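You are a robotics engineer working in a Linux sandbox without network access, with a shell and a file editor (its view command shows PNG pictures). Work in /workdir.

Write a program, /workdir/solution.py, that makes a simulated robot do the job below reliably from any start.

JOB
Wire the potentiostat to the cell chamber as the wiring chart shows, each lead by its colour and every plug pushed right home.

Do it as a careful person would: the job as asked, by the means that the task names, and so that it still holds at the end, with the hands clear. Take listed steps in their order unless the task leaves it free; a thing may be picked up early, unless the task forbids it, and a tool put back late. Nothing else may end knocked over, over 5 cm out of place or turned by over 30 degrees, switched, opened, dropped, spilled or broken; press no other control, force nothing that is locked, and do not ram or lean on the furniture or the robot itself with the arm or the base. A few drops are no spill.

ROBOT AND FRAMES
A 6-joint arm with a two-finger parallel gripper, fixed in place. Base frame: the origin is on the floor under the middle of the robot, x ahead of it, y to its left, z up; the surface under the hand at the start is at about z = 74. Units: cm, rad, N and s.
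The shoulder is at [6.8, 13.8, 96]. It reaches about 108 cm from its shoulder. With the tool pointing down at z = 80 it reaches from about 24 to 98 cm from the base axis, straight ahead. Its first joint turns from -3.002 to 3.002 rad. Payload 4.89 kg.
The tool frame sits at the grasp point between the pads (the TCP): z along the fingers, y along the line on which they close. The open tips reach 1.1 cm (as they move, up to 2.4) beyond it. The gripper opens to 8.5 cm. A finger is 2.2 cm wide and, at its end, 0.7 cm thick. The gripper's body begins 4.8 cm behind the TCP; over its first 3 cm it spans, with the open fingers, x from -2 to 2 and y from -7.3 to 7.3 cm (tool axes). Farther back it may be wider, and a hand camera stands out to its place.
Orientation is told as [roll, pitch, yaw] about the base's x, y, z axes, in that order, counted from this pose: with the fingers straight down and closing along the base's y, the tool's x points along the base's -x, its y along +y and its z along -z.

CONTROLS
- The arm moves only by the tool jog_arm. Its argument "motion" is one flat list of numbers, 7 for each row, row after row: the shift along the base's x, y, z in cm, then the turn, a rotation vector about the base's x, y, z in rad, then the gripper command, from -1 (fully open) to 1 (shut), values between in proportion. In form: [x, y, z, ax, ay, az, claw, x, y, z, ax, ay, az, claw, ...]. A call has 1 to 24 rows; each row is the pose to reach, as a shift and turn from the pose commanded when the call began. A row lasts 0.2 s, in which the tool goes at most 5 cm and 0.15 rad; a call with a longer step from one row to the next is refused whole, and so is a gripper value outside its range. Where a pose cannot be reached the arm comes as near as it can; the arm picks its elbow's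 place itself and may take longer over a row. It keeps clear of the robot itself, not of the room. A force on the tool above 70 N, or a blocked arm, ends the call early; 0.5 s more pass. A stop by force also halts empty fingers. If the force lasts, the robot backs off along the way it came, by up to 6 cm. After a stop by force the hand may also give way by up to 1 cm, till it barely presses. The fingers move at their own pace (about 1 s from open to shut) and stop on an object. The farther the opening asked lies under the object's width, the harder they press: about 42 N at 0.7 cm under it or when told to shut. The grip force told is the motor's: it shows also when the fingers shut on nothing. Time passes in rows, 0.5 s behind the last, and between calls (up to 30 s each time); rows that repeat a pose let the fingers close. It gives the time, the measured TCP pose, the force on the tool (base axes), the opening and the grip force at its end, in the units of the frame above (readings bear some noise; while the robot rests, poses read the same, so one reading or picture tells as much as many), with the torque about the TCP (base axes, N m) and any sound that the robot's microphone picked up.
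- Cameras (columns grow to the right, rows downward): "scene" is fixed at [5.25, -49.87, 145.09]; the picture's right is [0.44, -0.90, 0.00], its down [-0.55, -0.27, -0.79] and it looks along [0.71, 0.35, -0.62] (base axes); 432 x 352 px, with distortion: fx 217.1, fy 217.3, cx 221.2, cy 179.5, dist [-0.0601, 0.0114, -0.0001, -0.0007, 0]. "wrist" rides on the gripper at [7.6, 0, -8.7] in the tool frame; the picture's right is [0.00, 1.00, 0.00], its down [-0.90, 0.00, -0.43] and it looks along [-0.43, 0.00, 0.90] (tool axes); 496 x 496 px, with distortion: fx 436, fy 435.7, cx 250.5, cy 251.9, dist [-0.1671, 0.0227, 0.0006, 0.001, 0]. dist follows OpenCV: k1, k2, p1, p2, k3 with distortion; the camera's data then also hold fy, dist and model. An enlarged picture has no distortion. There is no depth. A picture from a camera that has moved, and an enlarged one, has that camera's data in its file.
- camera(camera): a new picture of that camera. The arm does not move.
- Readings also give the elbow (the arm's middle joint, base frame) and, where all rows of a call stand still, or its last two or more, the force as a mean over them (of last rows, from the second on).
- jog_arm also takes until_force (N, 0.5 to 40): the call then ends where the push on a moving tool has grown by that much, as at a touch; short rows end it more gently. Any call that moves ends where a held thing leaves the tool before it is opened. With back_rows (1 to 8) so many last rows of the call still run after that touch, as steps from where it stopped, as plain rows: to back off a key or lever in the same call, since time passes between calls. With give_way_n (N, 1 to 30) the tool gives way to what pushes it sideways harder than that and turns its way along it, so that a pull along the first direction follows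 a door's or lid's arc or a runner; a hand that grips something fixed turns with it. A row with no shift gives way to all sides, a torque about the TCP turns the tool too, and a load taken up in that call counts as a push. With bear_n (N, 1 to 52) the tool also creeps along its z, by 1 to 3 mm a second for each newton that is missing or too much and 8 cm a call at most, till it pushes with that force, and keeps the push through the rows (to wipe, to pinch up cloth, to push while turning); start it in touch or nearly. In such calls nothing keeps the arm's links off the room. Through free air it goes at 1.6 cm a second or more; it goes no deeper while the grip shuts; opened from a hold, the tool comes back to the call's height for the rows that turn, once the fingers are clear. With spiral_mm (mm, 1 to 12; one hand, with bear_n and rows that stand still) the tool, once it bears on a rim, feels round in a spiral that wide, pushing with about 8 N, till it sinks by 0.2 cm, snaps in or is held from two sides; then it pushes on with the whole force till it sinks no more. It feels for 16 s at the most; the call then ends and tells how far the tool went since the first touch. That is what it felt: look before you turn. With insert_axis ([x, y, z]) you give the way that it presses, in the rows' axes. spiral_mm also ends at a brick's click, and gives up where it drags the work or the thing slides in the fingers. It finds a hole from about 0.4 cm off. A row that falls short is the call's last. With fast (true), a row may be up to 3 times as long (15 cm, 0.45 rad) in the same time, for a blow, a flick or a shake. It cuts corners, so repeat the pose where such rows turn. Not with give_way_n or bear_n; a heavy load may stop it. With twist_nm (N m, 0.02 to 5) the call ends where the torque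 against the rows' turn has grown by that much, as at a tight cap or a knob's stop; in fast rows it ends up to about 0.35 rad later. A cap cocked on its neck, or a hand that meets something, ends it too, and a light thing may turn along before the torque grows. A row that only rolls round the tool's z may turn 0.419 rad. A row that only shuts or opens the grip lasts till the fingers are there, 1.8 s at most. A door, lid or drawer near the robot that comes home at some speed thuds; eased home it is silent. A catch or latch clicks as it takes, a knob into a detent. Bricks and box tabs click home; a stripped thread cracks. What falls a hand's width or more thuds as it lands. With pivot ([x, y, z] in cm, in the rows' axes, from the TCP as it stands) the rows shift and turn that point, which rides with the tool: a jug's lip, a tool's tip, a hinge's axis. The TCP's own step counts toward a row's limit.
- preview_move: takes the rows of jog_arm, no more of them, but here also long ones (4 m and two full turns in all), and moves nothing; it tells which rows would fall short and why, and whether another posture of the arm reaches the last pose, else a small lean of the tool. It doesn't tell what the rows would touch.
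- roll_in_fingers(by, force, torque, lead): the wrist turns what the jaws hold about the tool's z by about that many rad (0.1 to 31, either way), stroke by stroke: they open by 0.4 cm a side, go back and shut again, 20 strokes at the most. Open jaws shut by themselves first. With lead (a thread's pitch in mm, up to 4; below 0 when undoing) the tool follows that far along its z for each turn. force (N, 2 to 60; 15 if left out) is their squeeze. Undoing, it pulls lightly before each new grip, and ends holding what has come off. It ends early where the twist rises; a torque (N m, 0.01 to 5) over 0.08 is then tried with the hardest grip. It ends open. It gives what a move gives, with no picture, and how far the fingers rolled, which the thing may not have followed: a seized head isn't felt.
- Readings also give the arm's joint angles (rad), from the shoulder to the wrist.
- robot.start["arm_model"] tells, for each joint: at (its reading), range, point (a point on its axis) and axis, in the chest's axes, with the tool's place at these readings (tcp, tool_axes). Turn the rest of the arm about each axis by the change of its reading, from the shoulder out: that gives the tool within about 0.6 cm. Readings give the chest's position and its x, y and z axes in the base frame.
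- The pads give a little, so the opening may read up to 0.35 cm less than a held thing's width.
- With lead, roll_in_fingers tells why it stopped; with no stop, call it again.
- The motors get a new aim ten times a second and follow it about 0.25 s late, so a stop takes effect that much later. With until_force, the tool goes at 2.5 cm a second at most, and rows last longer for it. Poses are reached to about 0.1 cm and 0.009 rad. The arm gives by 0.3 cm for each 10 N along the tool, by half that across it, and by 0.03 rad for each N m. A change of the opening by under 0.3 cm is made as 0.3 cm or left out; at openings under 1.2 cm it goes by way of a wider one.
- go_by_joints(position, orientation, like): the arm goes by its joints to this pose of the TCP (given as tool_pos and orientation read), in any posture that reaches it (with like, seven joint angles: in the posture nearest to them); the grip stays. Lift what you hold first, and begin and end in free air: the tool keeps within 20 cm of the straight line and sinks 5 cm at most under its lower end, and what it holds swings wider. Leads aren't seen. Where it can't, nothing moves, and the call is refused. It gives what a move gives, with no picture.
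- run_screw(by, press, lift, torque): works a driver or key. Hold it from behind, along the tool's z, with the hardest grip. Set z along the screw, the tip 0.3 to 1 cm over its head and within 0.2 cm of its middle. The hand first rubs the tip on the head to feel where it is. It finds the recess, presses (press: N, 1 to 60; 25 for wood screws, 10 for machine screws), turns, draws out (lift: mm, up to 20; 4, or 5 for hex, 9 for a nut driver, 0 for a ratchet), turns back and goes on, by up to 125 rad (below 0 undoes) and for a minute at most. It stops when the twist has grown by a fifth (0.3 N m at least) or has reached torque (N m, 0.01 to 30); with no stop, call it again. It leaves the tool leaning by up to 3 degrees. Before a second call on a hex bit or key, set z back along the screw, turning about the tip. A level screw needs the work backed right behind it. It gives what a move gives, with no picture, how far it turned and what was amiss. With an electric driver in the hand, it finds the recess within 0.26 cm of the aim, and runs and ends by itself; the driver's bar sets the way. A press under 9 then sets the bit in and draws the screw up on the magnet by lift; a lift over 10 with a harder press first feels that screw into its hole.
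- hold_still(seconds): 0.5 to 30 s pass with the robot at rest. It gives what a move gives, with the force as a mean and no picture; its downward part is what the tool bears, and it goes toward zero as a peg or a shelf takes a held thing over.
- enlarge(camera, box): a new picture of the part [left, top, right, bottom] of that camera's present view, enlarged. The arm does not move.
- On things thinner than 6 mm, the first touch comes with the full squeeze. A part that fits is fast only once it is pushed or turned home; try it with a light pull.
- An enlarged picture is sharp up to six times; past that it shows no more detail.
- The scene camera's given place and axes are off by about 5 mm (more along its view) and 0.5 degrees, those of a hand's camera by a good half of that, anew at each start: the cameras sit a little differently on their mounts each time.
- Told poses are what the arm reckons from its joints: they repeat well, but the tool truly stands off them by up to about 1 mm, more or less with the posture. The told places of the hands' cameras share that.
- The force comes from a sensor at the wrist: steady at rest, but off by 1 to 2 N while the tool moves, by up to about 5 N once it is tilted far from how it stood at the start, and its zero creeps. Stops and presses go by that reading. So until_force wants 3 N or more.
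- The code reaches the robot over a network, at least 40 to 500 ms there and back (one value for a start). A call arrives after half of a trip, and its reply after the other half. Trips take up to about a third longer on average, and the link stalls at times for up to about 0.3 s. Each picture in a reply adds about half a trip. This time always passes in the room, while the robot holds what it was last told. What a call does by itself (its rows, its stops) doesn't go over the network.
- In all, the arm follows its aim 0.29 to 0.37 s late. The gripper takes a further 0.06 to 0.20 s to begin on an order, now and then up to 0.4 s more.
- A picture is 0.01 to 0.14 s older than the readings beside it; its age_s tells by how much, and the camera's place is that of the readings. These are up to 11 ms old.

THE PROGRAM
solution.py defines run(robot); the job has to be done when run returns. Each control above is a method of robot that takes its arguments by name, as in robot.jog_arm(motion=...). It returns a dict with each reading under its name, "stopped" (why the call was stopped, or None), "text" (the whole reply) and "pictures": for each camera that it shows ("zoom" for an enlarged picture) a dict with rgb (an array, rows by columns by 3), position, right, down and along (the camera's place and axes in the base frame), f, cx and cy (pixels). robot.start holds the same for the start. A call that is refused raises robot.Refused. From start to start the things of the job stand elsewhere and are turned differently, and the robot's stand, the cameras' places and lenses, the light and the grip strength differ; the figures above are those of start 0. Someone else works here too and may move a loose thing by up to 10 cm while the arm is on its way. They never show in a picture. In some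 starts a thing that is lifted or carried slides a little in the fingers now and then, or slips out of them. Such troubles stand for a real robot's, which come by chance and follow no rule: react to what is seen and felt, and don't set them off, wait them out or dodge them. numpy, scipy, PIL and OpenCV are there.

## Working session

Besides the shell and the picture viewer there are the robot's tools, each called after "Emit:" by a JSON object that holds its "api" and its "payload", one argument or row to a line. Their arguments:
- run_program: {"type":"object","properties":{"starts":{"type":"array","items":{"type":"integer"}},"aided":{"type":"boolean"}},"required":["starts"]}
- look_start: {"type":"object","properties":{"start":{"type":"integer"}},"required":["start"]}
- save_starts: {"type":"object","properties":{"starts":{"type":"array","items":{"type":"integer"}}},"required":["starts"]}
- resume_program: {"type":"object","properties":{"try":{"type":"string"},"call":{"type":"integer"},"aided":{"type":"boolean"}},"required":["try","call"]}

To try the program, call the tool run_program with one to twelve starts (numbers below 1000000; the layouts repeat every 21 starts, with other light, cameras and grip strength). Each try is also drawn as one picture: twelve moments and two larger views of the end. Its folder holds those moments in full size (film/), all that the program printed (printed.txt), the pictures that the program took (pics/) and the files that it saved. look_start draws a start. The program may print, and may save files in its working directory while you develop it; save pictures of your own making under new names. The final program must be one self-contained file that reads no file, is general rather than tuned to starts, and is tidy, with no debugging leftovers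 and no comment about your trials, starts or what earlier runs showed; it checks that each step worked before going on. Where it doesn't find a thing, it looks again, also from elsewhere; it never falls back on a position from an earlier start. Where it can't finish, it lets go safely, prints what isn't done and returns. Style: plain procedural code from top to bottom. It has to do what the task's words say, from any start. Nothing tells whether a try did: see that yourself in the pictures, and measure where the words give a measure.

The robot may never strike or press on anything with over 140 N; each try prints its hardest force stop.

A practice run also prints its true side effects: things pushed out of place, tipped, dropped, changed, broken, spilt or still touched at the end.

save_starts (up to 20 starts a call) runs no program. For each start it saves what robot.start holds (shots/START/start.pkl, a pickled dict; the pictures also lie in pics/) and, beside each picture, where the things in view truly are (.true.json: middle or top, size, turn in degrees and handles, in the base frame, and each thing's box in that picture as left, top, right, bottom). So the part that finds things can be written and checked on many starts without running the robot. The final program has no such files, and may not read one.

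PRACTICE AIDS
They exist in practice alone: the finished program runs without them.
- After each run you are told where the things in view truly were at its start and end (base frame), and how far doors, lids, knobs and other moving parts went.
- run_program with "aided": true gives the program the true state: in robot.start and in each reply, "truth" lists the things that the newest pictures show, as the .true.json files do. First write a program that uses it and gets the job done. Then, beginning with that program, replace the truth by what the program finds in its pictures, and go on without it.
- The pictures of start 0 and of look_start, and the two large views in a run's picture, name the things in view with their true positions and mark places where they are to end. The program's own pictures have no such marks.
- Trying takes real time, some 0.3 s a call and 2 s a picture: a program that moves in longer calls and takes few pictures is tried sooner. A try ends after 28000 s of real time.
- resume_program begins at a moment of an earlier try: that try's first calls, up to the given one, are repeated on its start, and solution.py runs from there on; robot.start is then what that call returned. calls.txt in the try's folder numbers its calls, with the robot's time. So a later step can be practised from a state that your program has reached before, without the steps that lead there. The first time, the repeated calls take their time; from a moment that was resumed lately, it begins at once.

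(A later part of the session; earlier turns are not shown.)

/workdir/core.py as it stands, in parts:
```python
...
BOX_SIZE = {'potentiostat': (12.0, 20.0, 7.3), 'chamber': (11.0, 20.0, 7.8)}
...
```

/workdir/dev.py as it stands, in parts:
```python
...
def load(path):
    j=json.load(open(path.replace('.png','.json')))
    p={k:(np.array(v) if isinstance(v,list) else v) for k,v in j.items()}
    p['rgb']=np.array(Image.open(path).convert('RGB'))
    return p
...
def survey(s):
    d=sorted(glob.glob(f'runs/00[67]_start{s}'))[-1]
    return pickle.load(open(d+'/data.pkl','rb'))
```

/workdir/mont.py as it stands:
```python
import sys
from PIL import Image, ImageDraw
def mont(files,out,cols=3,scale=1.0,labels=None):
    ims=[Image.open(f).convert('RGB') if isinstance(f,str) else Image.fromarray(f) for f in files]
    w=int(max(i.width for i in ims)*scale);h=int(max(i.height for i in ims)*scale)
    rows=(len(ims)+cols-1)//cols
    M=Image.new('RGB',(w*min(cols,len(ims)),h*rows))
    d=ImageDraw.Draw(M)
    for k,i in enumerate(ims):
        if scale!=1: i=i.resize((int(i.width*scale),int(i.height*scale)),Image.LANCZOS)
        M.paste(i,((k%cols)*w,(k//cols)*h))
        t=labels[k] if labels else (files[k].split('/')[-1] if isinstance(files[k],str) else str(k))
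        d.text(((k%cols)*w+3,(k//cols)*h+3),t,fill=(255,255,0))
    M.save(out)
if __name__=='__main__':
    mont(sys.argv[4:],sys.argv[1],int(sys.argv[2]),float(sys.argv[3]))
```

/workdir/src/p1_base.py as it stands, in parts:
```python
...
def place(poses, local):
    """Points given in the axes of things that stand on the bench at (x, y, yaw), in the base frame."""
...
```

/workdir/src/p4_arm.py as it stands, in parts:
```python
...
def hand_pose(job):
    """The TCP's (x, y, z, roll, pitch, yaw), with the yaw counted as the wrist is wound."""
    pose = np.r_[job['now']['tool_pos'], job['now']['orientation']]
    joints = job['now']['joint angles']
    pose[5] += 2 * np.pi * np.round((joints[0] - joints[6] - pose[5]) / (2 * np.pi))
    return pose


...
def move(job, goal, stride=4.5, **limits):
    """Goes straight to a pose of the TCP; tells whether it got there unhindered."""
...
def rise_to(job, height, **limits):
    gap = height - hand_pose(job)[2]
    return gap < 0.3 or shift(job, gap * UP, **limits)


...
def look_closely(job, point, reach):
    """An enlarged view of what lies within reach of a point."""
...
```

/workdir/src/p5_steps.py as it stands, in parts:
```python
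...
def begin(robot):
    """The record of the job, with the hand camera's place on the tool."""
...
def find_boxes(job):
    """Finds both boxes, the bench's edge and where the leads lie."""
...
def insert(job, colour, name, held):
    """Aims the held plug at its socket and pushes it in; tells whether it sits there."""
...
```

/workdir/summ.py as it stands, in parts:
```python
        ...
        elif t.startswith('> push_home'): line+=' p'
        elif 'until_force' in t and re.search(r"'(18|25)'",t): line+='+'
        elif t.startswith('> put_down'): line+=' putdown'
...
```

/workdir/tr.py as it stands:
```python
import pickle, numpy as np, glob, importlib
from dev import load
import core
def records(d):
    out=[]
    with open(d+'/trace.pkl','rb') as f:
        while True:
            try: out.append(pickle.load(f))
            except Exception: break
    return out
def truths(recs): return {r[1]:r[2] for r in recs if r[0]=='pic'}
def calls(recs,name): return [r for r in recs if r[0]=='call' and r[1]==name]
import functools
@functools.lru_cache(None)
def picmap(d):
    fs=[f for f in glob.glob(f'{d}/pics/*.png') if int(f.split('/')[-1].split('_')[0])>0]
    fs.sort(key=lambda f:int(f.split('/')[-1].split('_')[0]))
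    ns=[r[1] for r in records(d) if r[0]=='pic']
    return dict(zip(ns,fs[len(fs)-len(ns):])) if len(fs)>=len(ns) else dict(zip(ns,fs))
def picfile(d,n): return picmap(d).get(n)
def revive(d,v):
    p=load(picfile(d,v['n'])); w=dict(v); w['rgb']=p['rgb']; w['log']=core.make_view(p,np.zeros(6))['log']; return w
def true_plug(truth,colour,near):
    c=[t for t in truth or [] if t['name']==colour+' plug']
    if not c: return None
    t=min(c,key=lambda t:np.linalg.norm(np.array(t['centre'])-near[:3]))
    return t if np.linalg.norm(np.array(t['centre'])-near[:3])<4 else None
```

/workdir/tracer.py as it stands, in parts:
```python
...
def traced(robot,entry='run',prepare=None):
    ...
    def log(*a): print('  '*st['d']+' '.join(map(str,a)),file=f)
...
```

View /workdir/runs/011_start5/film.png

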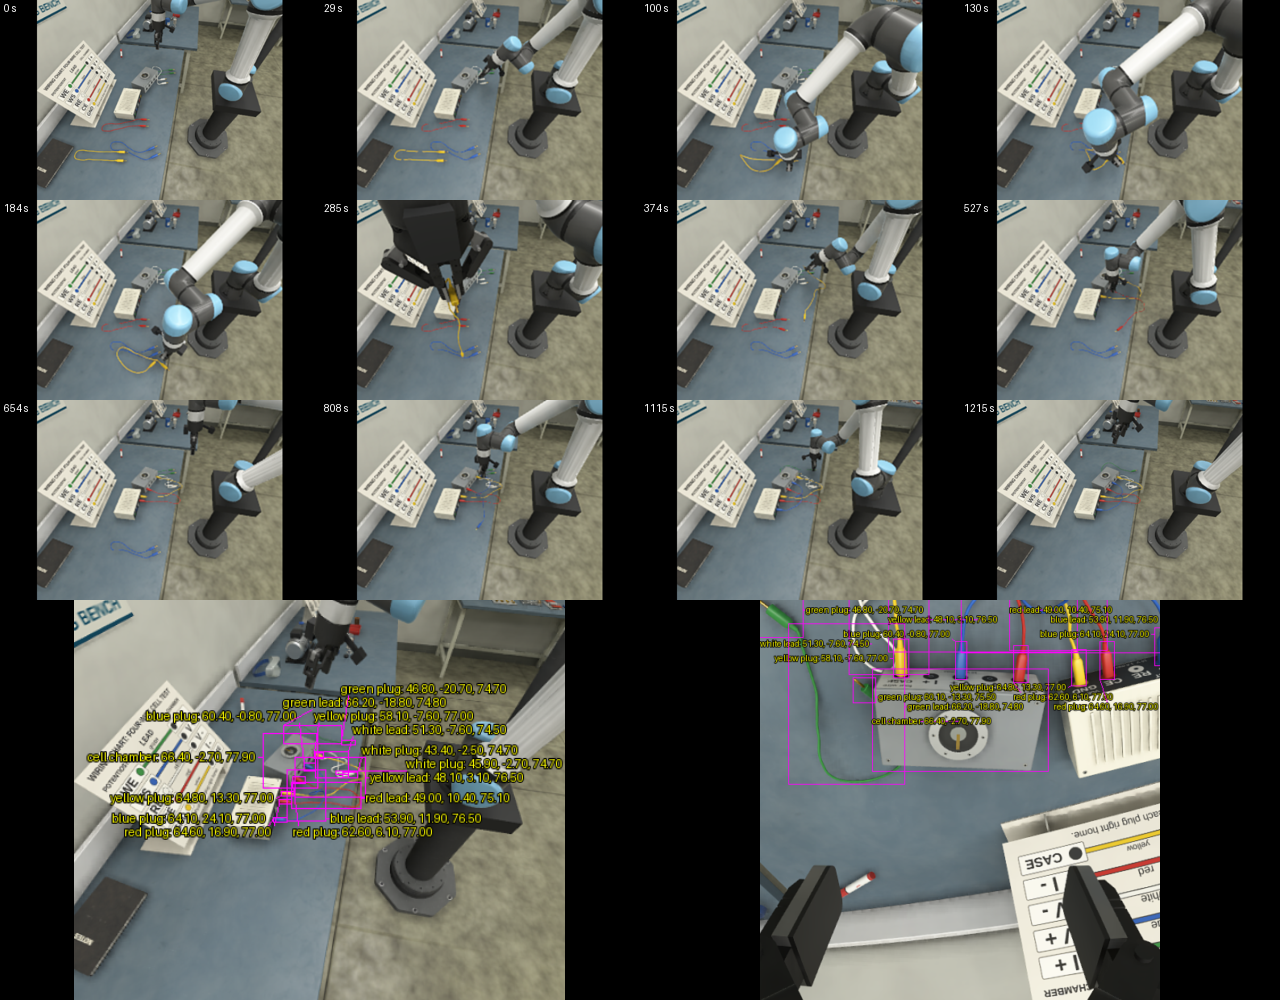

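```bash
cd /workdir; sh() { awk -v a=$2 -v b=$3 '{if(match($0,/#[0-9]+ /)&&$1~/^#/){n=substr($1,2)+0}} n>=a&&n<=b' runs/$1/log.txt | sed 's/^ *//; s/stopped in row \([0-9]*\): the force on the tool changed/S\1/; s/until_force/uf/' | cut -c1-${4:-170}; }; declare -f sh > shf.sh; sh 011_start1 30 37; echo; sh 011_start1 187 193; echo; sh 011_start5 31 36;  echo; sh 011_start5 237 243; echo; sh 011_start5 382 388
```

```text
#30 t58 1  [58.25, 59.42, 76.62] [-0.004, 0.002, 2.637] F[-0.1, 0.3, 0.8] w1.24
< take_plug  = [2.022, 0.0, -2.147, 0.0, 0.0]
> hoist []
#31 t59 1 {'uf': '8'} [58.27, 59.42, 78.65] [-0.004, 0.002, 2.637] F[-0.9, 0.5, -0.3] w1.24
#32 t67 9 {'uf': '8'} [46.27, 59.44, 90.43] [0.003, -0.002, 2.637] F[-0.3, 0.1, -0.4] w1.24
#33 t84 20 {'uf': '8'} [46.28, 55.2, 130.06] [-0.006, 0.001, 2.637] F[0.4, 0.5, -0.2] w1.24
#34 t86 2 {'uf': '8'} [46.15, 55.01, 130.91] [-0.012, 0.003, 2.637] F[0.0, 0.9, -0.6] w1.24
< hoist  = False
> put_down [yellow]
#35 t102 20 {'uf': '12'} [46.18, 54.96, 92.34] [-0.004, 0.002, 2.637] F[-0.1, 0.2, 1.1] w1.24
#36 t106 3 {'uf': '12'} [46.11, 55.04, 86.49] [0.005, -0.004, 2.637] F[-0.3, 0.0, -0.1] w1.24
#37 t111 10 {'uf': '5'} [46.14, 55.04, 77.06] [-0.002, 0.002, 2.637] F[-1.0, 0.3, 2.8] w1.24

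#187 t516 1  [53.73, -13.58, 84.97] [0.0, -0.002, 2.457] F[0.3, 0.3, 0.6] w2.52
#188 t521 17 {'uf': '8'} [53.71, -13.52, 76.63] [0.0, -0.002, 2.457] F[1.0, 0.1, 0.3] w2.52
#189 t522 1  [53.71, -13.51, 76.65] [0.002, 0.007, 2.457] F[1.4, 0.7, 1.0] w1.24
< take_plug  = [1.998, 0.0, -2.13, 0.0, 0.0]
> hoist []
#190 t524 1 {'uf': '8'} [53.72, -13.5, 78.64] [0.002, 0.007, 2.457] F[1.2, -0.1, -1.3] w1.24
#191 t529 9 {'uf': '8'} [48.29, -13.42, 84.6] [-0.002, 0.0, 2.449] F[1.3, 0.7, -1.0] w1.24
< hoist  = False
> put_down [white]
#192 t530 1 {'uf': '12'} [48.29, -13.42, 84.59] [-0.002, 0.0, 2.449] F[1.2, 0.6, -1.0] w1.24
#193 t534 8 {'uf': '5'} [48.28, -13.4, 77.71] [0.009, 0.007, 2.448] F[0.5, 0.1, -1.5] w1.24 STOP S8 by as much as was asked; the commanded pose now lies on the ro

#31 t49 1  [64.8, 54.67, 76.53] [-0.007, -0.007, -2.967] F[-0.3, -0.2, 0.3] w1.24
< take_plug  = [2.026, 0.0, -1.987, 0.0, 0.0]
> hoist []
#32 t50 1 {'uf': '8'} [64.78, 54.67, 78.54] [-0.007, -0.007, -2.967] F[-0.3, -0.5, -0.8] w1.24
#33 t58 10 {'uf': '8'} [50.78, 54.63, 90.51] [-0.007, -0.007, -2.967] F[-0.5, -0.4, -0.5] w1.24
#34 t75 20 {'uf': '8'} [50.67, 51.55, 130.04] [-0.007, -0.007, -2.969] F[-0.2, 0.1, -1.2] w1.24
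#35 t76 2 {'uf': '8'} [50.66, 51.43, 130.57] [-0.009, -0.005, -2.969] F[-0.1, 0.4, -1.2] w1.24
< hoist  = False
> put_down [yellow]
#36 t92 20 {'uf': '12'} [49.06, 51.39, 92.27] [0.0, 0.002, -2.967] F[-0.5, -0.4, 0.0] w1.24

#237 t606 17 {'uf': '8'} [53.01, -4.23, 76.67] [0.003, 0.002, -2.728] F[0.3, 0.6, 0.4] w2.52
#238 t607 1  [53.0, -4.23, 76.67] [0.003, 0.002, -2.728] F[0.1, -0.1, 0.0] w1.24
< take_plug  = [2.033, 0.0, -2.104, 0.0, 0.0]
> hoist []
#239 t609 1 {'uf': '8'} [53.0, -4.23, 78.67] [0.003, 0.002, -2.73] F[0.2, -0.1, -1.5] w1.24
#240 t615 7 {'uf': '8'} [48.04, -4.31, 90.45] [0.003, 0.0, -2.73] F[1.4, -0.6, -3.8] w1.24
#241 t618 20 {'uf': '8'} [48.04, -4.18, 96.08] [0.005, 0.007, -2.73] F[0.6, -0.6, -0.3] w1.24 STOP S4 by as much as was asked; the commanded pose now lies on the ro
< hoist  = False
> put_down [white]
#242 t622 5 {'uf': '12'} [48.0, -4.28, 86.38] [0.002, -0.002, -2.73] F[0.3, -0.3, -0.5] w1.24
#243 t627 10 {'uf': '5'} [47.95, -4.25, 77.08] [0.003, -0.002, -2.73] F[-0.1, -0.4, 0.6] w1.24

#382 t890 17 {'uf': '8'} [50.17, -21.28, 76.59] [0.007, 0.004, -2.793] F[0.1, -1.1, 0.5] w2.48
#383 t892 1  [50.17, -21.28, 76.59] [0.007, 0.005, -2.793] F[0.0, -1.0, 0.9] w1.24
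< take_plug  = [1.984, 0.0, -2.093, 0.0, 0.0]
> hoist []
#384 t893 1 {'uf': '8'} [50.15, -21.26, 78.6] [0.007, 0.004, -2.793] F[-0.2, -0.7, -0.6] w1.24
#385 t898 7 {'uf': '8'} [48.01, -21.28, 90.47] [0.007, 0.004, -2.793] F[0.6, -0.6, -0.5] w1.24
#386 t907 20 {'uf': '8'} [47.97, -21.29, 108.7] [0.007, 0.004, -2.793] F[1.6, -0.2, -1.3] w1.24 STOP S10 by as much as was asked; the commanded pose now lies on the r
< hoist  = False
> put_down [green]
#387 t917 12 {'uf': '12'} [48.02, -21.35, 86.49] [-0.002, 0.005, -2.793] F[0.1, -1.0, 0.5] w1.24
#388 t921 10 {'uf': '5'} [48.05, -21.29, 77.05] [-0.002, -0.003, -2.793] F[-0.1, -0.4, 0.6] w1.24
```

```bash
cd /workdir; . ./shf.sh 2>/dev/null; sleep 1; . ./shf.sh; sh 011_start12 315 324 230; echo; sh 011_start5 246 255 230
```

```text
#315 t760 10  [31.98, 1.6, 106.52] [0.007, 0.094, 0.007] F[-0.7, -0.3, 0.4] w8.51
#316 camera wrist 
< plugs_near [view#316, green, [35.069, 1.65, 74.6], 28] = [plan, [[0.976, [31.52, 3.651, 74.6, -1.663, 0.0]]]]
#317 enlarge wrist [211, 94, 357, 239]
> plugs_in_close_view [view#317, green, [31.659, 5.144, 74.6]]
< plugs_near [view#317, green, [31.659, 5.144, 74.6], 6] = [plan, [[0.997, [31.41, 3.645, 74.6, -1.663, 0.0]]]]
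< fit_plug [[view#317], [31.41, 3.645, 74.6, -1.663, 0.0], 0.010] = [[31.489, 3.447, 74.551, -1.673, 0.0], 0.728]
< fit_plug [[view#317], [31.705, 6.832, 74.6, 1.478, 0.0], 0.010] = [[31.797, 6.923, 74.649, 1.508, 0.0], 0.509]
< right_way_round [view#317, [31.41, 3.645, 74.6, -1.663, 0.0]] = [[31.489, 3.447, 74.551, -1.673, 0.0], 0.728]
< plugs_in_close_view  = [plan, [[31.489, 3.447, 74.551, -1.673, 0.0]]]
< find_plugs  = [[[31.489, 3.447, 74.551, -1.673, 0.0], plan]]
< room_for_hand [[31.693, 5.437, 76.6, 0.0, 0.0, -1.673]] = 12.046
< clutter [plan, [31.489, 3.447, 74.551, -1.673, 0.0]] = 0.000
< best_plug [[[[31.489, 3.447, 74.551, -1.673, 0.0], plan]], []] = [31.489, 3.447, 74.551, -1.673, 0.0]
> take_plug [green, [31.489, 3.447, 74.551, -1.673, 0.0]]
#318 t764 13  [36.66, 4.92, 87.58] [-0.007, 0.007, -1.679] F[-0.1, -0.4, 0.3] w2.47
#319 enlarge wrist [57, 116, 258, 317]
#320 t766 2  [31.79, 5.4, 86.49] [0.005, 0.005, -1.668] F[-0.6, 0.1, 0.6] w2.47
#321 enlarge wrist [137, 114, 353, 330]
> plugs_in_close_view [view#321, green, [31.642, 4.939, 74.551]]
< plugs_near [view#321, green, [31.642, 4.939, 74.551], 6] = [plan, [[1.000, [31.451, 3.363, 74.6, -1.673, 0.0]]]]
< fit_plug [[view#321], [31.451, 3.363, 74.6, -1.673, 0.0], 0.010] = [[31.534, 3.291, 74.553, -1.673, 0.0], 0.739]
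< fit_plug [[view#321], [31.778, 6.546, 74.6, 1.468, 0.0], 0.010] = [[31.877, 6.847, 74.623, 1.503, 0.0], 0.478]
< right_way_round [view#321, [31.451, 3.363, 74.6, -1.673, 0.0]] = [[31.534, 3.291, 74.553, -1.673, 0.0], 0.739]
< plugs_in_close_view  = [plan, [[31.534, 3.291, 74.553, -1.673, 0.0]]]
< fit_plug [[view#319, view#321], [31.534, 3.291, 74.553, -1.673, 0.0], 0.001] = [[31.534, 3.374, 74.703, -1.678, -0.03], 0.733]
< fit_plug [[view#319, view#321], [31.534, 3.374, 74.6, -1.678, 0.0], 0.030] = [[31.541, 3.37, 74.67, -1.673, 0.0], 0.714]
< room_for_hand [[31.745, 5.36, 76.67, 0.0, 0.0, -1.673]] = 11.966
< clutter [plan, [31.541, 3.37, 74.67, -1.673, 0.0]] = 0.000
#322 t767 1  [31.64, 5.36, 85.0] [-0.002, -0.004, -1.677] F[-0.2, -0.2, 0.4] w2.47
#323 t770 17 {'uf': '8'} [31.72, 5.36, 80.15] [0.0, -0.004, -1.677] F[-0.4, 0.2, 0.3] w2.47
< take_plug  = None
> put_down [green]
#324 t772 1  [31.72, 5.36, 80.16] [0.0, -0.004, -1.677] F[-0.5, 0.0, 0.6] w2.47

#246 t634 20  [39.72, -4.16, 105.91] [0.0, 0.096, 0.003] F[0.2, -0.2, -0.9] w8.52
#247 camera wrist 
< plugs_near [view#247, white, [47.95, -4.25, 74.0], 28] = [plan, [[0.918, [46.009, -3.546, 74.6, -2.963, 0.0]], [0.830, [43.555, -3.104, 74.6, -2.643, 0.0]], [0.737, [57.67, -7.988, 74.6, 0.42, 0.0]]]]
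#248 enlarge wrist [189, 178, 330, 319]
> plugs_in_close_view [view#248, white, [47.486, -3.28, 74.6]]
< plugs_near [view#248, white, [47.486, -3.28, 74.6], 6] = [plan, [[0.925, [46.048, -3.507, 74.6, -2.973, 0.0]], [0.884, [43.128, -3.127, 74.6, -2.673, 0.0]]]]
< fit_plug [[view#248], [46.048, -3.507, 74.6, -2.973, 0.0], 0.010] = [[45.562, -3.435, 74.647, -2.973, 0.0], 0.669]
< fit_plug [[view#248], [49.203, -2.971, 74.6, 0.168, 0.0], 0.010] = [[49.093, -2.873, 74.647, 0.123, 0.0], 0.532]
< right_way_round [view#248, [46.048, -3.507, 74.6, -2.973, 0.0]] = [[45.562, -3.435, 74.647, -2.973, 0.0], 0.669]
< fit_plug [[view#248], [43.128, -3.127, 74.6, -2.673, 0.0], 0.010] = [[43.262, -3.16, 74.6, -2.663, 0.0], 0.749]
< fit_plug [[view#248], [45.983, -1.682, 74.6, 0.468, 0.0], 0.010] = [[46.411, -1.58, 74.624, 0.498, 0.0], 0.510]
< right_way_round [view#248, [43.128, -3.127, 74.6, -2.673, 0.0]] = [[43.262, -3.16, 74.6, -2.663, 0.0], 0.749]
< plugs_in_close_view  = [plan, [[45.562, -3.435, 74.647, -2.973, 0.0], [43.262, -3.16, 74.6, -2.663, 0.0]]]
< find_plugs  = [[[45.562, -3.435, 74.647, -2.973, 0.0], plan], [[43.262, -3.16, 74.6, -2.663, 0.0], plan]]
< room_for_hand [[47.534, -3.1, 76.647, 0.0, 0.0, -2.973]] = 6.518
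< clutter [plan, [45.562, -3.435, 74.647, -2.973, 0.0]] = 0.361
< room_for_hand [[45.037, -2.239, 76.6, 0.0, 0.0, -2.663]] = 8.745
< clutter [plan, [43.262, -3.16, 74.6, -2.663, 0.0]] = 0.332
< best_plug [[[[45.562, -3.435, 74.647, -2.973, 0.0], plan], [[43.262, -3.16, 74.6, -2.663, 0.0], plan]], [[51.151, -4.946, 74.576, -2.723, 0.0]]] = [43.262, -3.16, 74.6, -2.663, 0.0]
> take_plug [white, [43.262, -3.16, 74.6, -2.663, 0.0]]
#249 t640 20  [47.41, -6.7, 87.54] [-0.002, 0.004, -2.669] F[0.1, -0.6, -0.5] w2.48
#250 enlarge wrist [56, 115, 258, 318]
#251 t641 2  [45.02, -2.23, 86.41] [0.009, -0.007, -2.658] F[0.2, -0.4, -0.3] w2.48
#252 enlarge wrist [140, 111, 358, 329]
> plugs_in_close_view [view#252, white, [44.593, -2.469, 74.6]]
< plugs_near [view#252, white, [44.593, -2.469, 74.6], 6] = [plan, [[0.960, [42.835, -3.417, 74.6, -2.643, 0.0]], [0.898, [45.76, -3.611, 74.6, -2.963, 0.0]]]]
< fit_plug [[view#252], [42.835, -3.417, 74.6, -2.643, 0.0], 0.010] = [[43.131, -3.29, 74.577, -2.663, 0.0], 0.775]
< fit_plug [[view#252], [45.646, -1.887, 74.6, 0.498, 0.0], 0.010] = [[46.295, -1.647, 74.692, 0.463, 0.0], 0.502]
< right_way_round [view#252, [42.835, -3.417, 74.6, -2.643, 0.0]] = [[43.131, -3.29, 74.577, -2.663, 0.0], 0.775]
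< fit_plug [[view#252], [45.76, -3.611, 74.6, -2.963, 0.0], 0.010] = [[45.467, -3.553, 74.624, -2.983, 0.0], 0.697]
< fit_plug [[view#252], [48.91, -3.043, 74.6, 0.178, 0.0], 0.010] = [[48.934, -3.008, 74.6, 0.138, 0.0], 0.521]
< right_way_round [view#252, [45.76, -3.611, 74.6, -2.963, 0.0]] = [[45.467, -3.553, 74.624, -2.983, 0.0], 0.697]
< plugs_in_close_view  = [plan, [[43.131, -3.29, 74.577, -2.663, 0.0], [45.467, -3.553, 74.624, -2.983, 0.0]]]
< fit_plug [[view#250, view#252], [43.131, -3.29, 74.577, -2.663, 0.0], 0.001] = [[43.152, -3.279, 74.649, -2.663, -0.01], 0.746]
< fit_plug [[view#250, view#252], [43.152, -3.279, 74.6, -2.663, 0.0], 0.030] = [[43.151, -3.289, 74.623, -2.658, 0.0], 0.742]
< room_for_hand [[44.922, -2.359, 76.623, 0.0, 0.0, -2.658]] = 8.821
< clutter [plan, [43.151, -3.289, 74.623, -2.658, 0.0]] = 0.341
#253 t643 1  [44.96, -2.42, 85.03] [-0.009, 0.007, -2.658] F[0.3, -0.2, -0.3] w2.48
#254 t647 17 {'uf': '8'} [44.93, -2.31, 77.56] [0.0, 0.003, -2.658] F[-0.1, -0.3, 1.3] w2.48 STOP S17 by as much as was asked; the commanded pose now lies on the r
< take_plug  = None
> put_down [white]
#255 t648 1  [44.94, -2.32, 77.57] [0.0, 0.003, -2.658] F[0.3, -0.3, 0.8] w2.48
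```

```bash
cd /workdir; python3 - <<'E'
import tr
from mont import mont
d='runs/011_start5'; pm=tr.picmap(d)
ns=sorted(pm)
print([n for n in ns if n<20 or 228<n<256 or 372<n<410])
sel=[n for n in ns if n in (230,231,247,374,392,411)]
mont([pm[n] for n in sel],'tmp/a.png',3,1.0,[str(n) for n in sel])
E
grep -n "enlarge\|camera" runs/011_start5/log.txt | sed -n '1,12p' | cut -c1-80
```

```text
[2, 4, 6, 8, 10, 12, 14, 16, 18, 230, 231, 233, 235, 247, 248, 250, 252, 374, 375, 378, 380, 392, 393, 394, 397, 399]
4:    #2 camera wrist 
6:    #4 camera wrist 
8:    #6 camera wrist 
10:    #8 camera wrist 
18:  #10 enlarge wrist [64, 23, 433, 392]
26:  #12 enlarge wrist [66, 23, 436, 393]
34:  #14 enlarge wrist [65, 20, 434, 389]
42:  #16 enlarge wrist [66, 26, 435, 394]
50:  #18 enlarge wrist [66, 23, 435, 392]
58:  #20 enlarge wrist [66, 24, 434, 392]
70:    #22 camera wrist 
72:    #23 enlarge wrist [144, 188, 282, 325]
```

View /workdir/tmp/a.png

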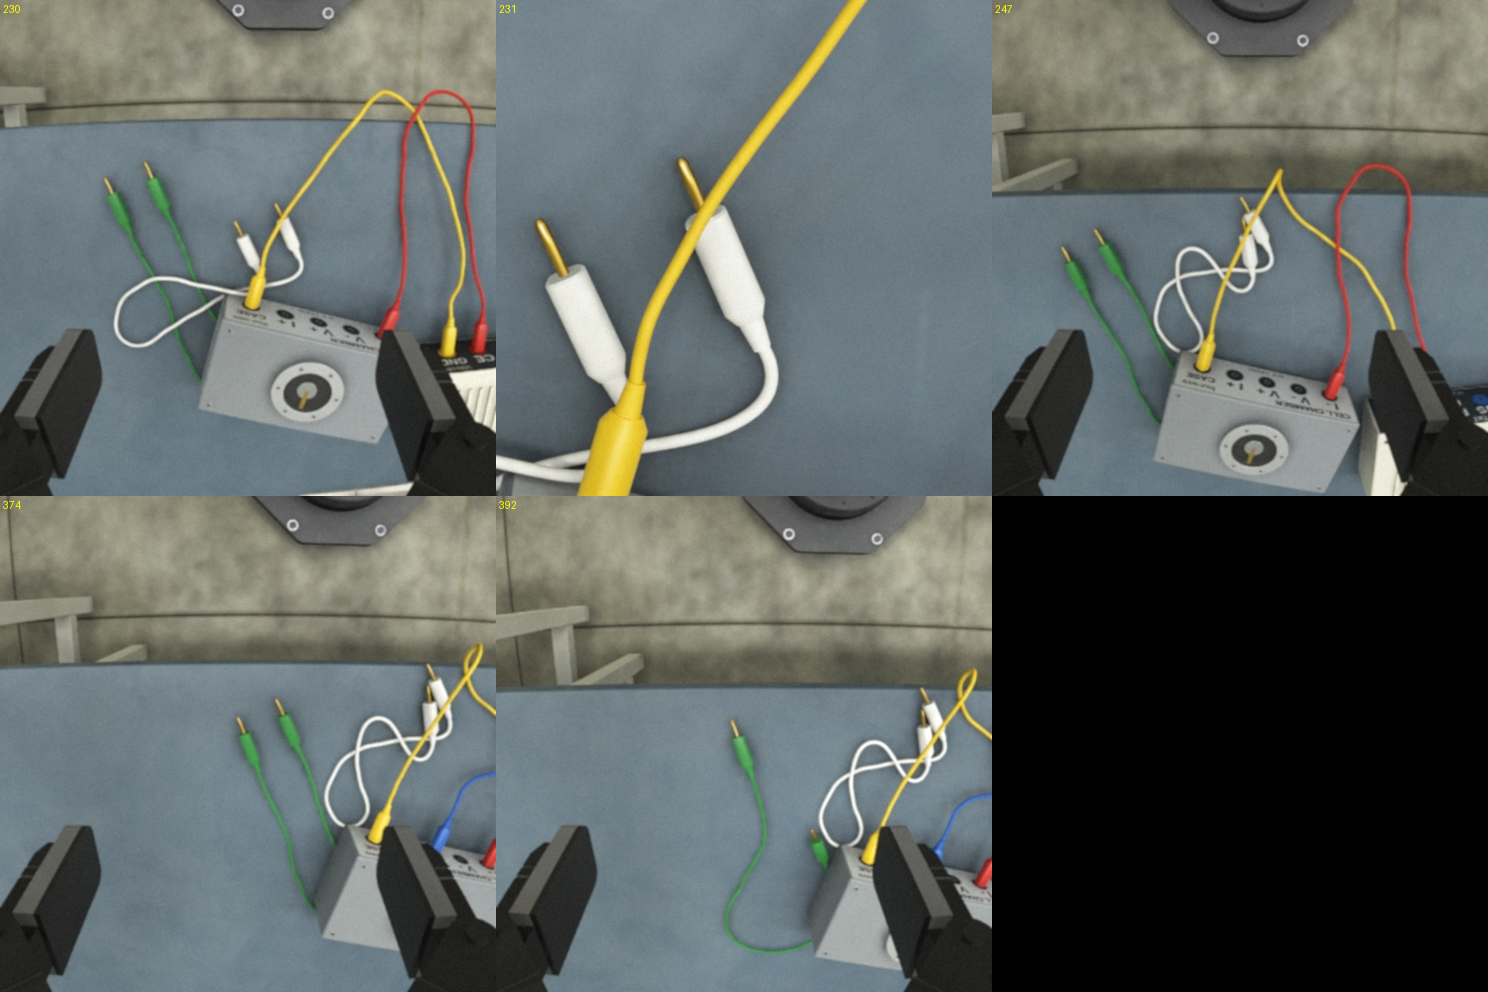

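```bash
cd /workdir; cat > solution.py <<'E'
import sys; sys.path.insert(0,'/workdir')
from tracer import traced
import numpy as np
def prep(c,robot,log):
    job=c.begin(robot)
    c.find_boxes(job)
    e=job['edge']; print(e,job['boxes'])
    # near limits
    c.move(job,[45,5,90,0,0,0])
    for yaw in (0,1.6,-1.6,2.7,-2.9):
        for y in (-15,5,25):
            out=[]
            for x in (26,28,30,32,34,36):
                here=c.hand_pose(job)
                t=robot.preview_move(motion=[x-here[0],y-here[1],0,0,0,yaw/2,0, x-here[0],y-here[1],0,0,0,yaw,0, x-here[0],y-here[1],76.6-here[2],0,0,yaw,0])['text']
                out.append(t)
                log(yaw,y,x,t[:400].replace('\n',' '))
    for name in c.LABELS:
        b=job['boxes'][name]
        c.move(job,[e+6,b[1],90,0,-1.13,0])
        c.move(job,[e+6,b[1],79.2,0,-1.13,0],1,until_force=6)
        c.look_closely(job,c.place(b,[3,0,1]),13)
        c.look_closely(job,c.place(b,[3,-7,0.5]),5)
        c.look_closely(job,c.place(b,[3,7,0.5]),5)
        c.rise_to(job,90)
def run(robot): traced(robot,prepare=prep)
E
```

```text
(no output)
```

Emit:
{"api": "run_program", "payload": {
  "starts": [5,17],
  "aided": true
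}}

```text
start 5: the program ran to its end; ended at 40 s after 110 calls; force stops 0; side effects: none; picture: runs/012_start5/film.png
truly, at the start (base frame, cm): yellow lead middle [79.0, 55.1, 74.2]; yellow plug middle [63.6, 54.5, 74.6], turned -80.0 degrees; yellow plug middle [64.4, 50.2, 74.6], turned -80.0 degrees; blue lead middle [62.2, 48.7, 74.2]; blue plug middle [46.9, 48.4, 74.6], turned -55.0 degrees; blue plug middle [49.5, 44.9, 74.6], turned -55.0 degrees; red lead middle [72.3, 35.6, 74.2]; red plug middle [57.6, 33.2, 74.6], turned -82.0 degrees; red plug middle [58.2, 28.9, 74.6], turned -82.0 degrees; white lead middle [60.1, -14.1, 74.6]; white plug middle [51.9, -4.7, 74.6], turned -66.0 degrees; white plug middle [53.7, -8.7, 74.6], turned -66.0 degrees; green lead middle [62.8, -14.5, 74.2]; green plug middle [47.7, -17.5, 74.6], turned -70.0 degrees; green plug middle [49.2, -21.6, 74.6], turned -70.0 degrees; cell chamber middle [66.7, -2.6, 77.9], turned -106.0 degrees
truly, at the end (base frame, cm): yellow lead middle [79.0, 55.1, 74.2]; yellow plug middle [63.6, 54.5, 74.6], turned -80.0 degrees; yellow plug middle [64.4, 50.2, 74.6], turned -80.0 degrees; blue lead middle [62.2, 48.7, 74.2]; blue plug middle [46.9, 48.4, 74.6], turned -55.0 degrees; blue plug middle [49.5, 44.9, 74.6], turned -55.0 degrees; red lead middle [72.3, 35.6, 74.2]; red plug middle [57.6, 33.2, 74.6], turned -82.0 degrees; red plug middle [58.2, 28.9, 74.6], turned -82.0 degrees; white lead middle [60.1, -14.1, 74.6]; white plug middle [51.9, -4.7, 74.6], turned -66.0 degrees; white plug middle [53.7, -8.7, 74.6], turned -66.0 degrees; green lead middle [62.8, -14.5, 74.2]; green plug middle [47.7, -17.5, 74.6], turned -70.0 degrees; green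 plug middle [49.2, -21.6, 74.6], turned -70.0 degrees; cell chamber middle [66.7, -2.6, 77.9], turned -106.0 degrees
40.98650287526222 {'potentiostat': array([6.54231811e+01, 2.01901327e+01, 5.23598776e-02]), 'chamber': array([61.73650288, -1.35466595, -0.26179939])}

start 17: the program ran to its end; ended at 59 s after 110 calls; force stops 0; side effects: none; picture: runs/012_start17/film.png
truly, at the start (base frame, cm): yellow lead middle [71.1, 67.8, 74.2]; yellow plug middle [56.3, 72.0, 74.6], turned -97.0 degrees; yellow plug middle [55.7, 67.6, 74.6], turned -97.0 degrees; blue lead middle [56.0, 53.7, 74.2]; blue plug middle [42.9, 61.7, 74.6], turned -114.0 degrees; blue plug middle [41.2, 57.7, 74.6], turned -114.0 degrees; red lead middle [64.6, 43.6, 74.2]; red plug middle [49.5, 46.8, 74.6], turned -94.0 degrees; red plug middle [49.2, 42.4, 74.6], turned -94.0 degrees; white lead middle [68.4, 3.6, 74.2]; white plug middle [53.1, 4.1, 74.6], turned -84.0 degrees; white plug middle [53.5, -0.3, 74.6], turned -84.0 degrees; green lead middle [61.8, -14.2, 74.2]; green plug middle [48.3, -21.5, 74.6], turned -54.0 degrees; green plug middle [50.9, -25.0, 74.6], turned -54.0 degrees; cell chamber middle [67.0, 8.8, 77.9], turned -88.0 degrees
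truly, at the end (base frame, cm): yellow lead middle [71.1, 67.8, 74.2]; yellow plug middle [56.3, 72.0, 74.6], turned -97.0 degrees; yellow plug middle [55.7, 67.6, 74.6], turned -97.0 degrees; blue lead middle [56.0, 53.7, 74.2]; blue plug middle [42.9, 61.7, 74.6], turned -114.0 degrees; blue plug middle [41.2, 57.7, 74.6], turned -114.0 degrees; red lead middle [64.6, 43.6, 74.2]; red plug middle [49.5, 46.8, 74.6], turned -94.0 degrees; red plug middle [49.2, 42.4, 74.6], turned -94.0 degrees; white lead middle [68.4, 3.6, 74.2]; white plug middle [53.1, 4.1, 74.6], turned -84.0 degrees; white plug middle [53.5, -0.3, 74.6], turned -84.0 degrees; green lead middle [61.8, -14.2, 74.2]; green plug middle [48.3, -21.5, 74.6], turned -54.0 degrees; green plug middle [50.9, -25.0, 74.6], turned -54.0 degrees; cell chamber middle [67.0, 8.8, 77.9], turned -88.0 degrees
31.276818884949527 {'potentiostat': array([62.        , 30.        ,  0.31415927]), 'chamber': array([6.17768189e+01, 8.40986735e+00, 2.73598776e-02])}
```

```bash
cd /workdir; python3 - <<'E'
import tr,glob
from mont import mont
fs=[]
for d in ('runs/012_start5','runs/012_start17'):
    f=sorted(glob.glob(d+'/pics/*zoom*.png')); fs+=f[-3:]
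mont(fs,'tmp/a.png',3,1.0)
E
grep -v "^ *[<>#]" runs/012_start5/log.txt | awk '{print substr($0,1,130)}' | awk '{k=$4" "$5" "$6" "$7; if(k!=p)print; p=k}' | head -50; tail -22 runs/012_start5/log.txt | grep "^#" | cut -c1-200
```

```text
0 -15 26 would fall short: row 3 (row 3: the arm would meet the robot's body; short by 5.9 cm and 0.0 rad; no clear posture reache
0 -15 30 every row is in reach
0 5 26 would fall short: row 1, 2, 3 (row 1: the arm would meet the robot's body; short by 0.5 cm and 0.0 rad; another posture of 
0 5 34 every row is in reach
1.6 -15 26 would fall short: row 3 (row 3: the arm would meet the robot's body; short by 5.7 cm and 0.0 rad; no clear posture reac
1.6 -15 30 every row is in reach
1.6 5 26 would fall short: row 1, 2, 3 (row 1: the arm would meet the robot's body; short by 0.4 cm and 0.017 rad; another posture
1.6 5 34 every row is in reach
-1.6 -15 26 would fall short: row 3 (row 3: the arm would meet the robot's body; short by 5.7 cm and 0.0 rad; no clear posture rea
-1.6 -15 30 every row is in reach
-1.6 5 26 would fall short: row 1, 2, 3 (row 1: the arm would meet the robot's body; short by 0.9 cm and 0.035 rad; another postur
-1.6 5 34 every row is in reach
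2.7 -15 26 would fall short: row 2, 3 (row 2: joint 6 at its end (1 is at the shoulder); short by 0.1 cm and 0.838 rad; no clear p
2.7 5 34 every row is in reach
-2.9 -15 26 would fall short: row 3 (row 3: the arm would meet the robot's body; short by 5.7 cm and 0.0 rad; no clear posture rea
-2.9 -15 30 every row is in reach
-2.9 5 26 would fall short: row 2, 3 (row 2: the arm would meet the robot's body; short by 0.0 cm and 1.309 rad; another posture o
-2.9 5 34 every row is in reach
-2.9 25 26 would fall short: row 2, 3 (row 2: joint 6 at its end (1 is at the shoulder); short by 0.2 cm and 0.297 rad; another po
#100 t31 9  [47.03, 20.28, 90.07] [0.0, -1.131, -0.007] F[0.7, -2.3, 2.4] w8.52
#101 t36 11 {'until_force': '6'} [46.97, 20.21, 79.19] [0.0, -1.131, 0.003] F[0.9, -1.9, 3.0] w8.52
#102 enlarge wrist [78, 62, 426, 410]
#103 enlarge wrist [95, 165, 225, 294]
#104 enlarge wrist [280, 163, 412, 295]
#105 t38 3  [47.0, 20.22, 90.02] [0.0, -1.131, 0.003] F[1.3, -1.6, 2.0] w8.52
#106 t39 5  [46.96, 12.33, 90.0] [0.0, -1.129, 0.002] F[1.5, -2.0, 2.6] w8.52
#107 t40 18 {'until_force': '6'} [47.0, 12.27, 89.9] [0.002, -1.131, 0.002] F[1.0, -1.5, 2.6] w8.52
#108 enlarge wrist [0, 0, 331, 331]
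#109 enlarge wrist [0, 17, 119, 137]
#110 enlarge wrist [80, 17, 209, 146]
```

View /workdir/tmp/a.png

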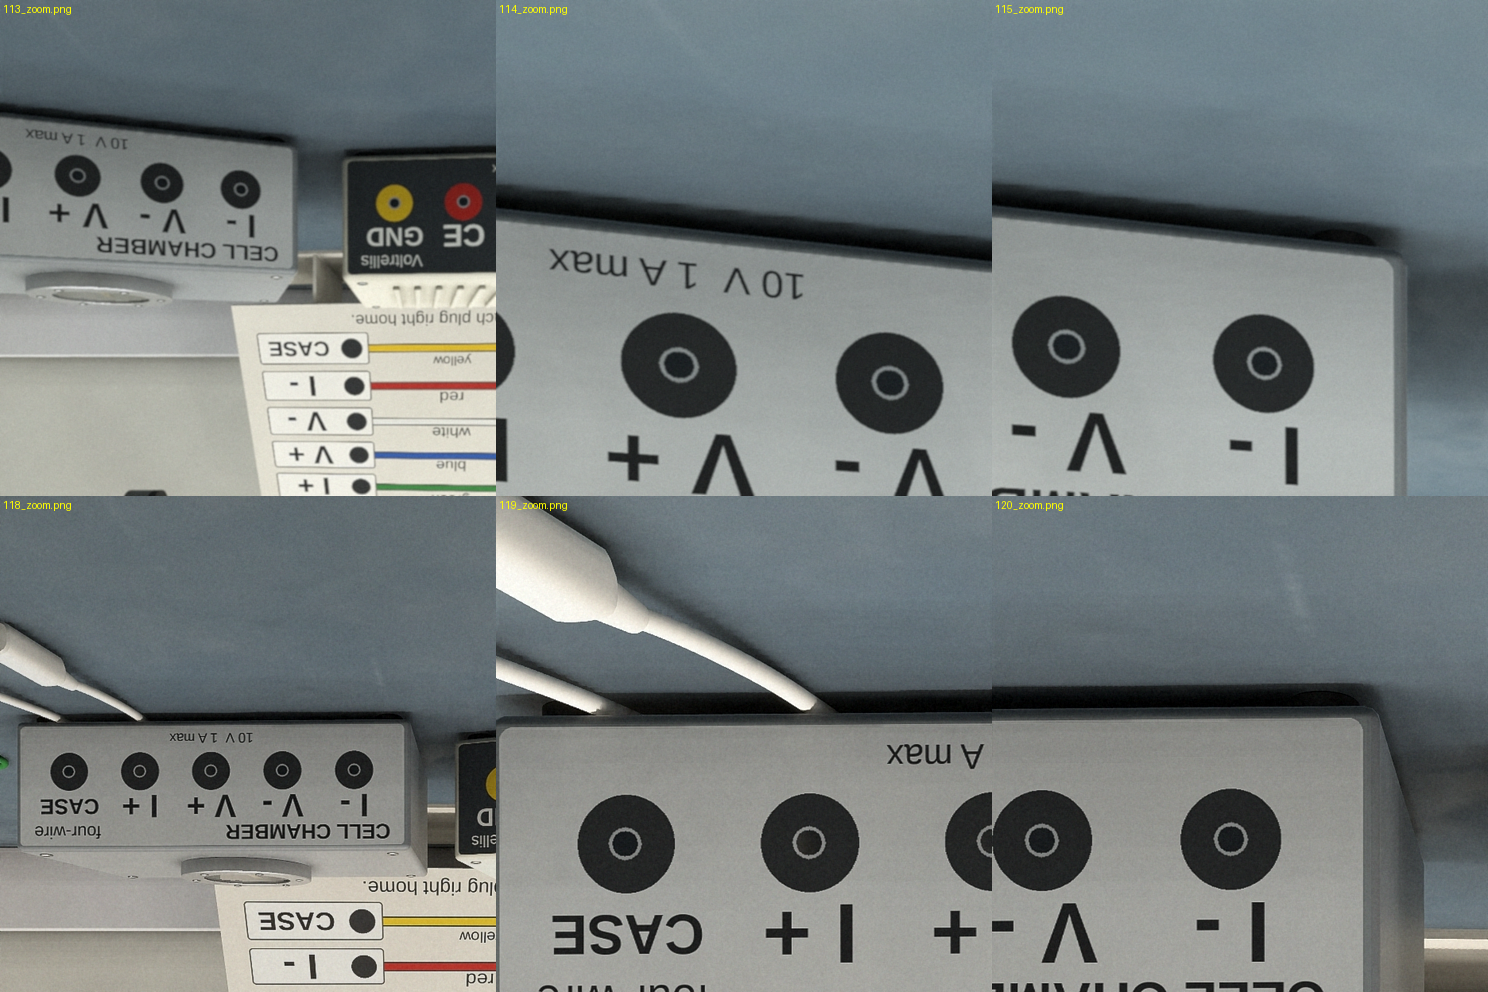

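```bash
cd /workdir; python3 - <<'E'
import tr,glob
from mont import mont
fs=[]
for d in ('runs/012_start5','runs/012_start17'):
    f=sorted(glob.glob(d+'/pics/*zoom*.png')); fs+=f[-6:-3]
mont(fs,'tmp/a.png',3,0.9)
E
grep -v "^ *[<>#]" runs/012_start5/log.txt | awk '$1==0 {print substr($0,1,110)}'
```

```text
0 -15 26 would fall short: row 3 (row 3: the arm would meet the robot's body; short by 5.9 cm and 0.0 rad; no 
0 -15 28 would fall short: row 3 (row 3: the arm would meet the robot's body; short by 2.8 cm and 0.0 rad; no 
0 -15 30 every row is in reach
0 -15 32 every row is in reach
0 -15 34 every row is in reach
0 -15 36 every row is in reach
0 5 26 would fall short: row 1, 2, 3 (row 1: the arm would meet the robot's body; short by 0.5 cm and 0.0 rad;
0 5 28 would fall short: row 3 (row 3: the arm would meet the robot's body; short by 8.2 cm and 0.0 rad; anoth
0 5 30 would fall short: row 3 (row 3: the arm would meet the robot's body; short by 6.3 cm and 0.0 rad; no cl
0 5 32 would fall short: row 3 (row 3: the arm would meet the robot's body; short by 2.9 cm and 0.0 rad; no cl
0 5 34 every row is in reach
0 5 36 every row is in reach
0 25 26 every row is in reach
0 25 28 every row is in reach
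0 25 30 every row is in reach
0 25 32 every row is in reach
0 25 34 every row is in reach
0 25 36 every row is in reach
```

View /workdir/tmp/a.png

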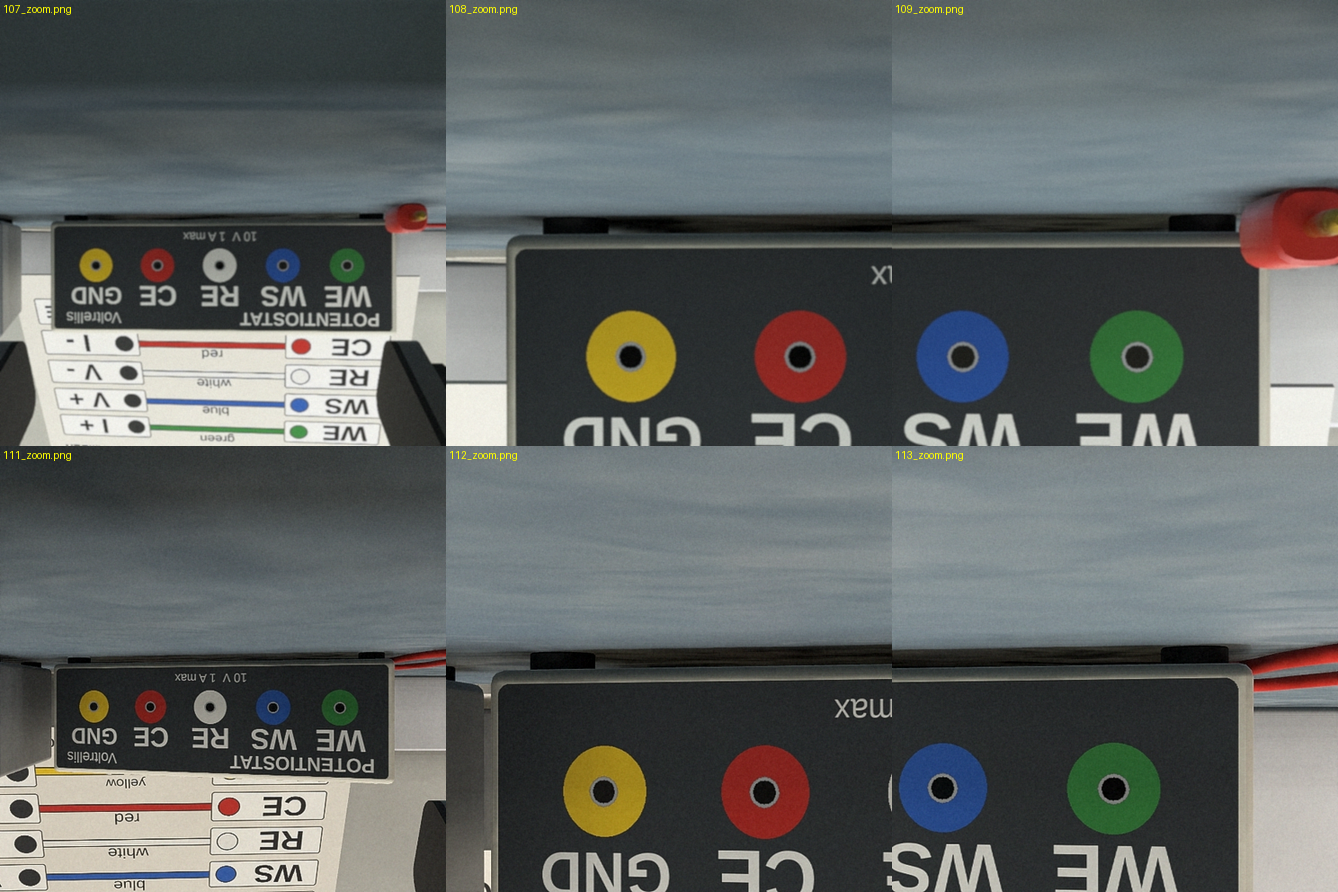

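```bash
cd /workdir; python3 - <<'E'
from dev import *
import core, cv2, pickle
from mont import mont
ims=[]
for s in range(20):
    T={}
    for e in survey(s):
        for t in e['truth'] or []:
            if 'plug' not in t['name']: T[t['name']]=t
    B=pickle.load(open(f'tmp/boxes{s}.pkl','rb'))
    if s==0: print(B if not isinstance(B,dict) else {k:v for k,v in B.items()})
    B=B if isinstance(B,dict) else B[0]
    B=B.get('boxes',B)
    out=[]
    for name in core.LABELS:
        pose=B[name]; pose=pose[0] if len(pose)==2 else pose; D=core.BOX_SIZE[name][0]
        for fn,f in dict(FL=(1.3,8.7),FR=(1.3,-8.7),RL=(D-1.3,8.7),RR=(D-1.3,-8.7)).items():
            p=core.place(pose,[*f,0])[:2]
            for c in core.CHART:
                if c+' lead' in T:
                    poly=cv2.convexHull(np.array(T[c+' lead']['corners'],np.float32)[:,:2].copy())
                    d=cv2.pointPolygonTest(poly,tuple(map(float,p)),True)
                    if d>-1.5: out.append(f'{c}:{name[:3]}{fn} {d:.1f}')
    print(s,out)
E
```

```text
{'potentiostat': array([67.24739506, 16.36055765,  0.07971976]), 'chamber': array([63.22369753, -6.78027882, -0.12971976])}
0 ['red:potFL -0.8']
1 ['red:potFL -0.4']
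2 []
3 []
4 ['red:potFL 0.2']
5 ['white:chaFR -0.5', 'green:chaRR 1.4']
6 []
7 ['white:chaFR -0.9']
8 ['red:potFL 1.1']
9 ['red:potFL -1.4', 'white:chaFR -1.2']
10 ['red:potFL -0.9', 'red:potRL 1.7']
11 ['white:chaRL -1.1']
12 []
13 []
14 []
15 []
16 ['white:chaFR -0.2', 'white:chaRR -0.7']
17 ['red:potRL 0.2', 'white:chaFR -1.4']
18 []
19 []
```

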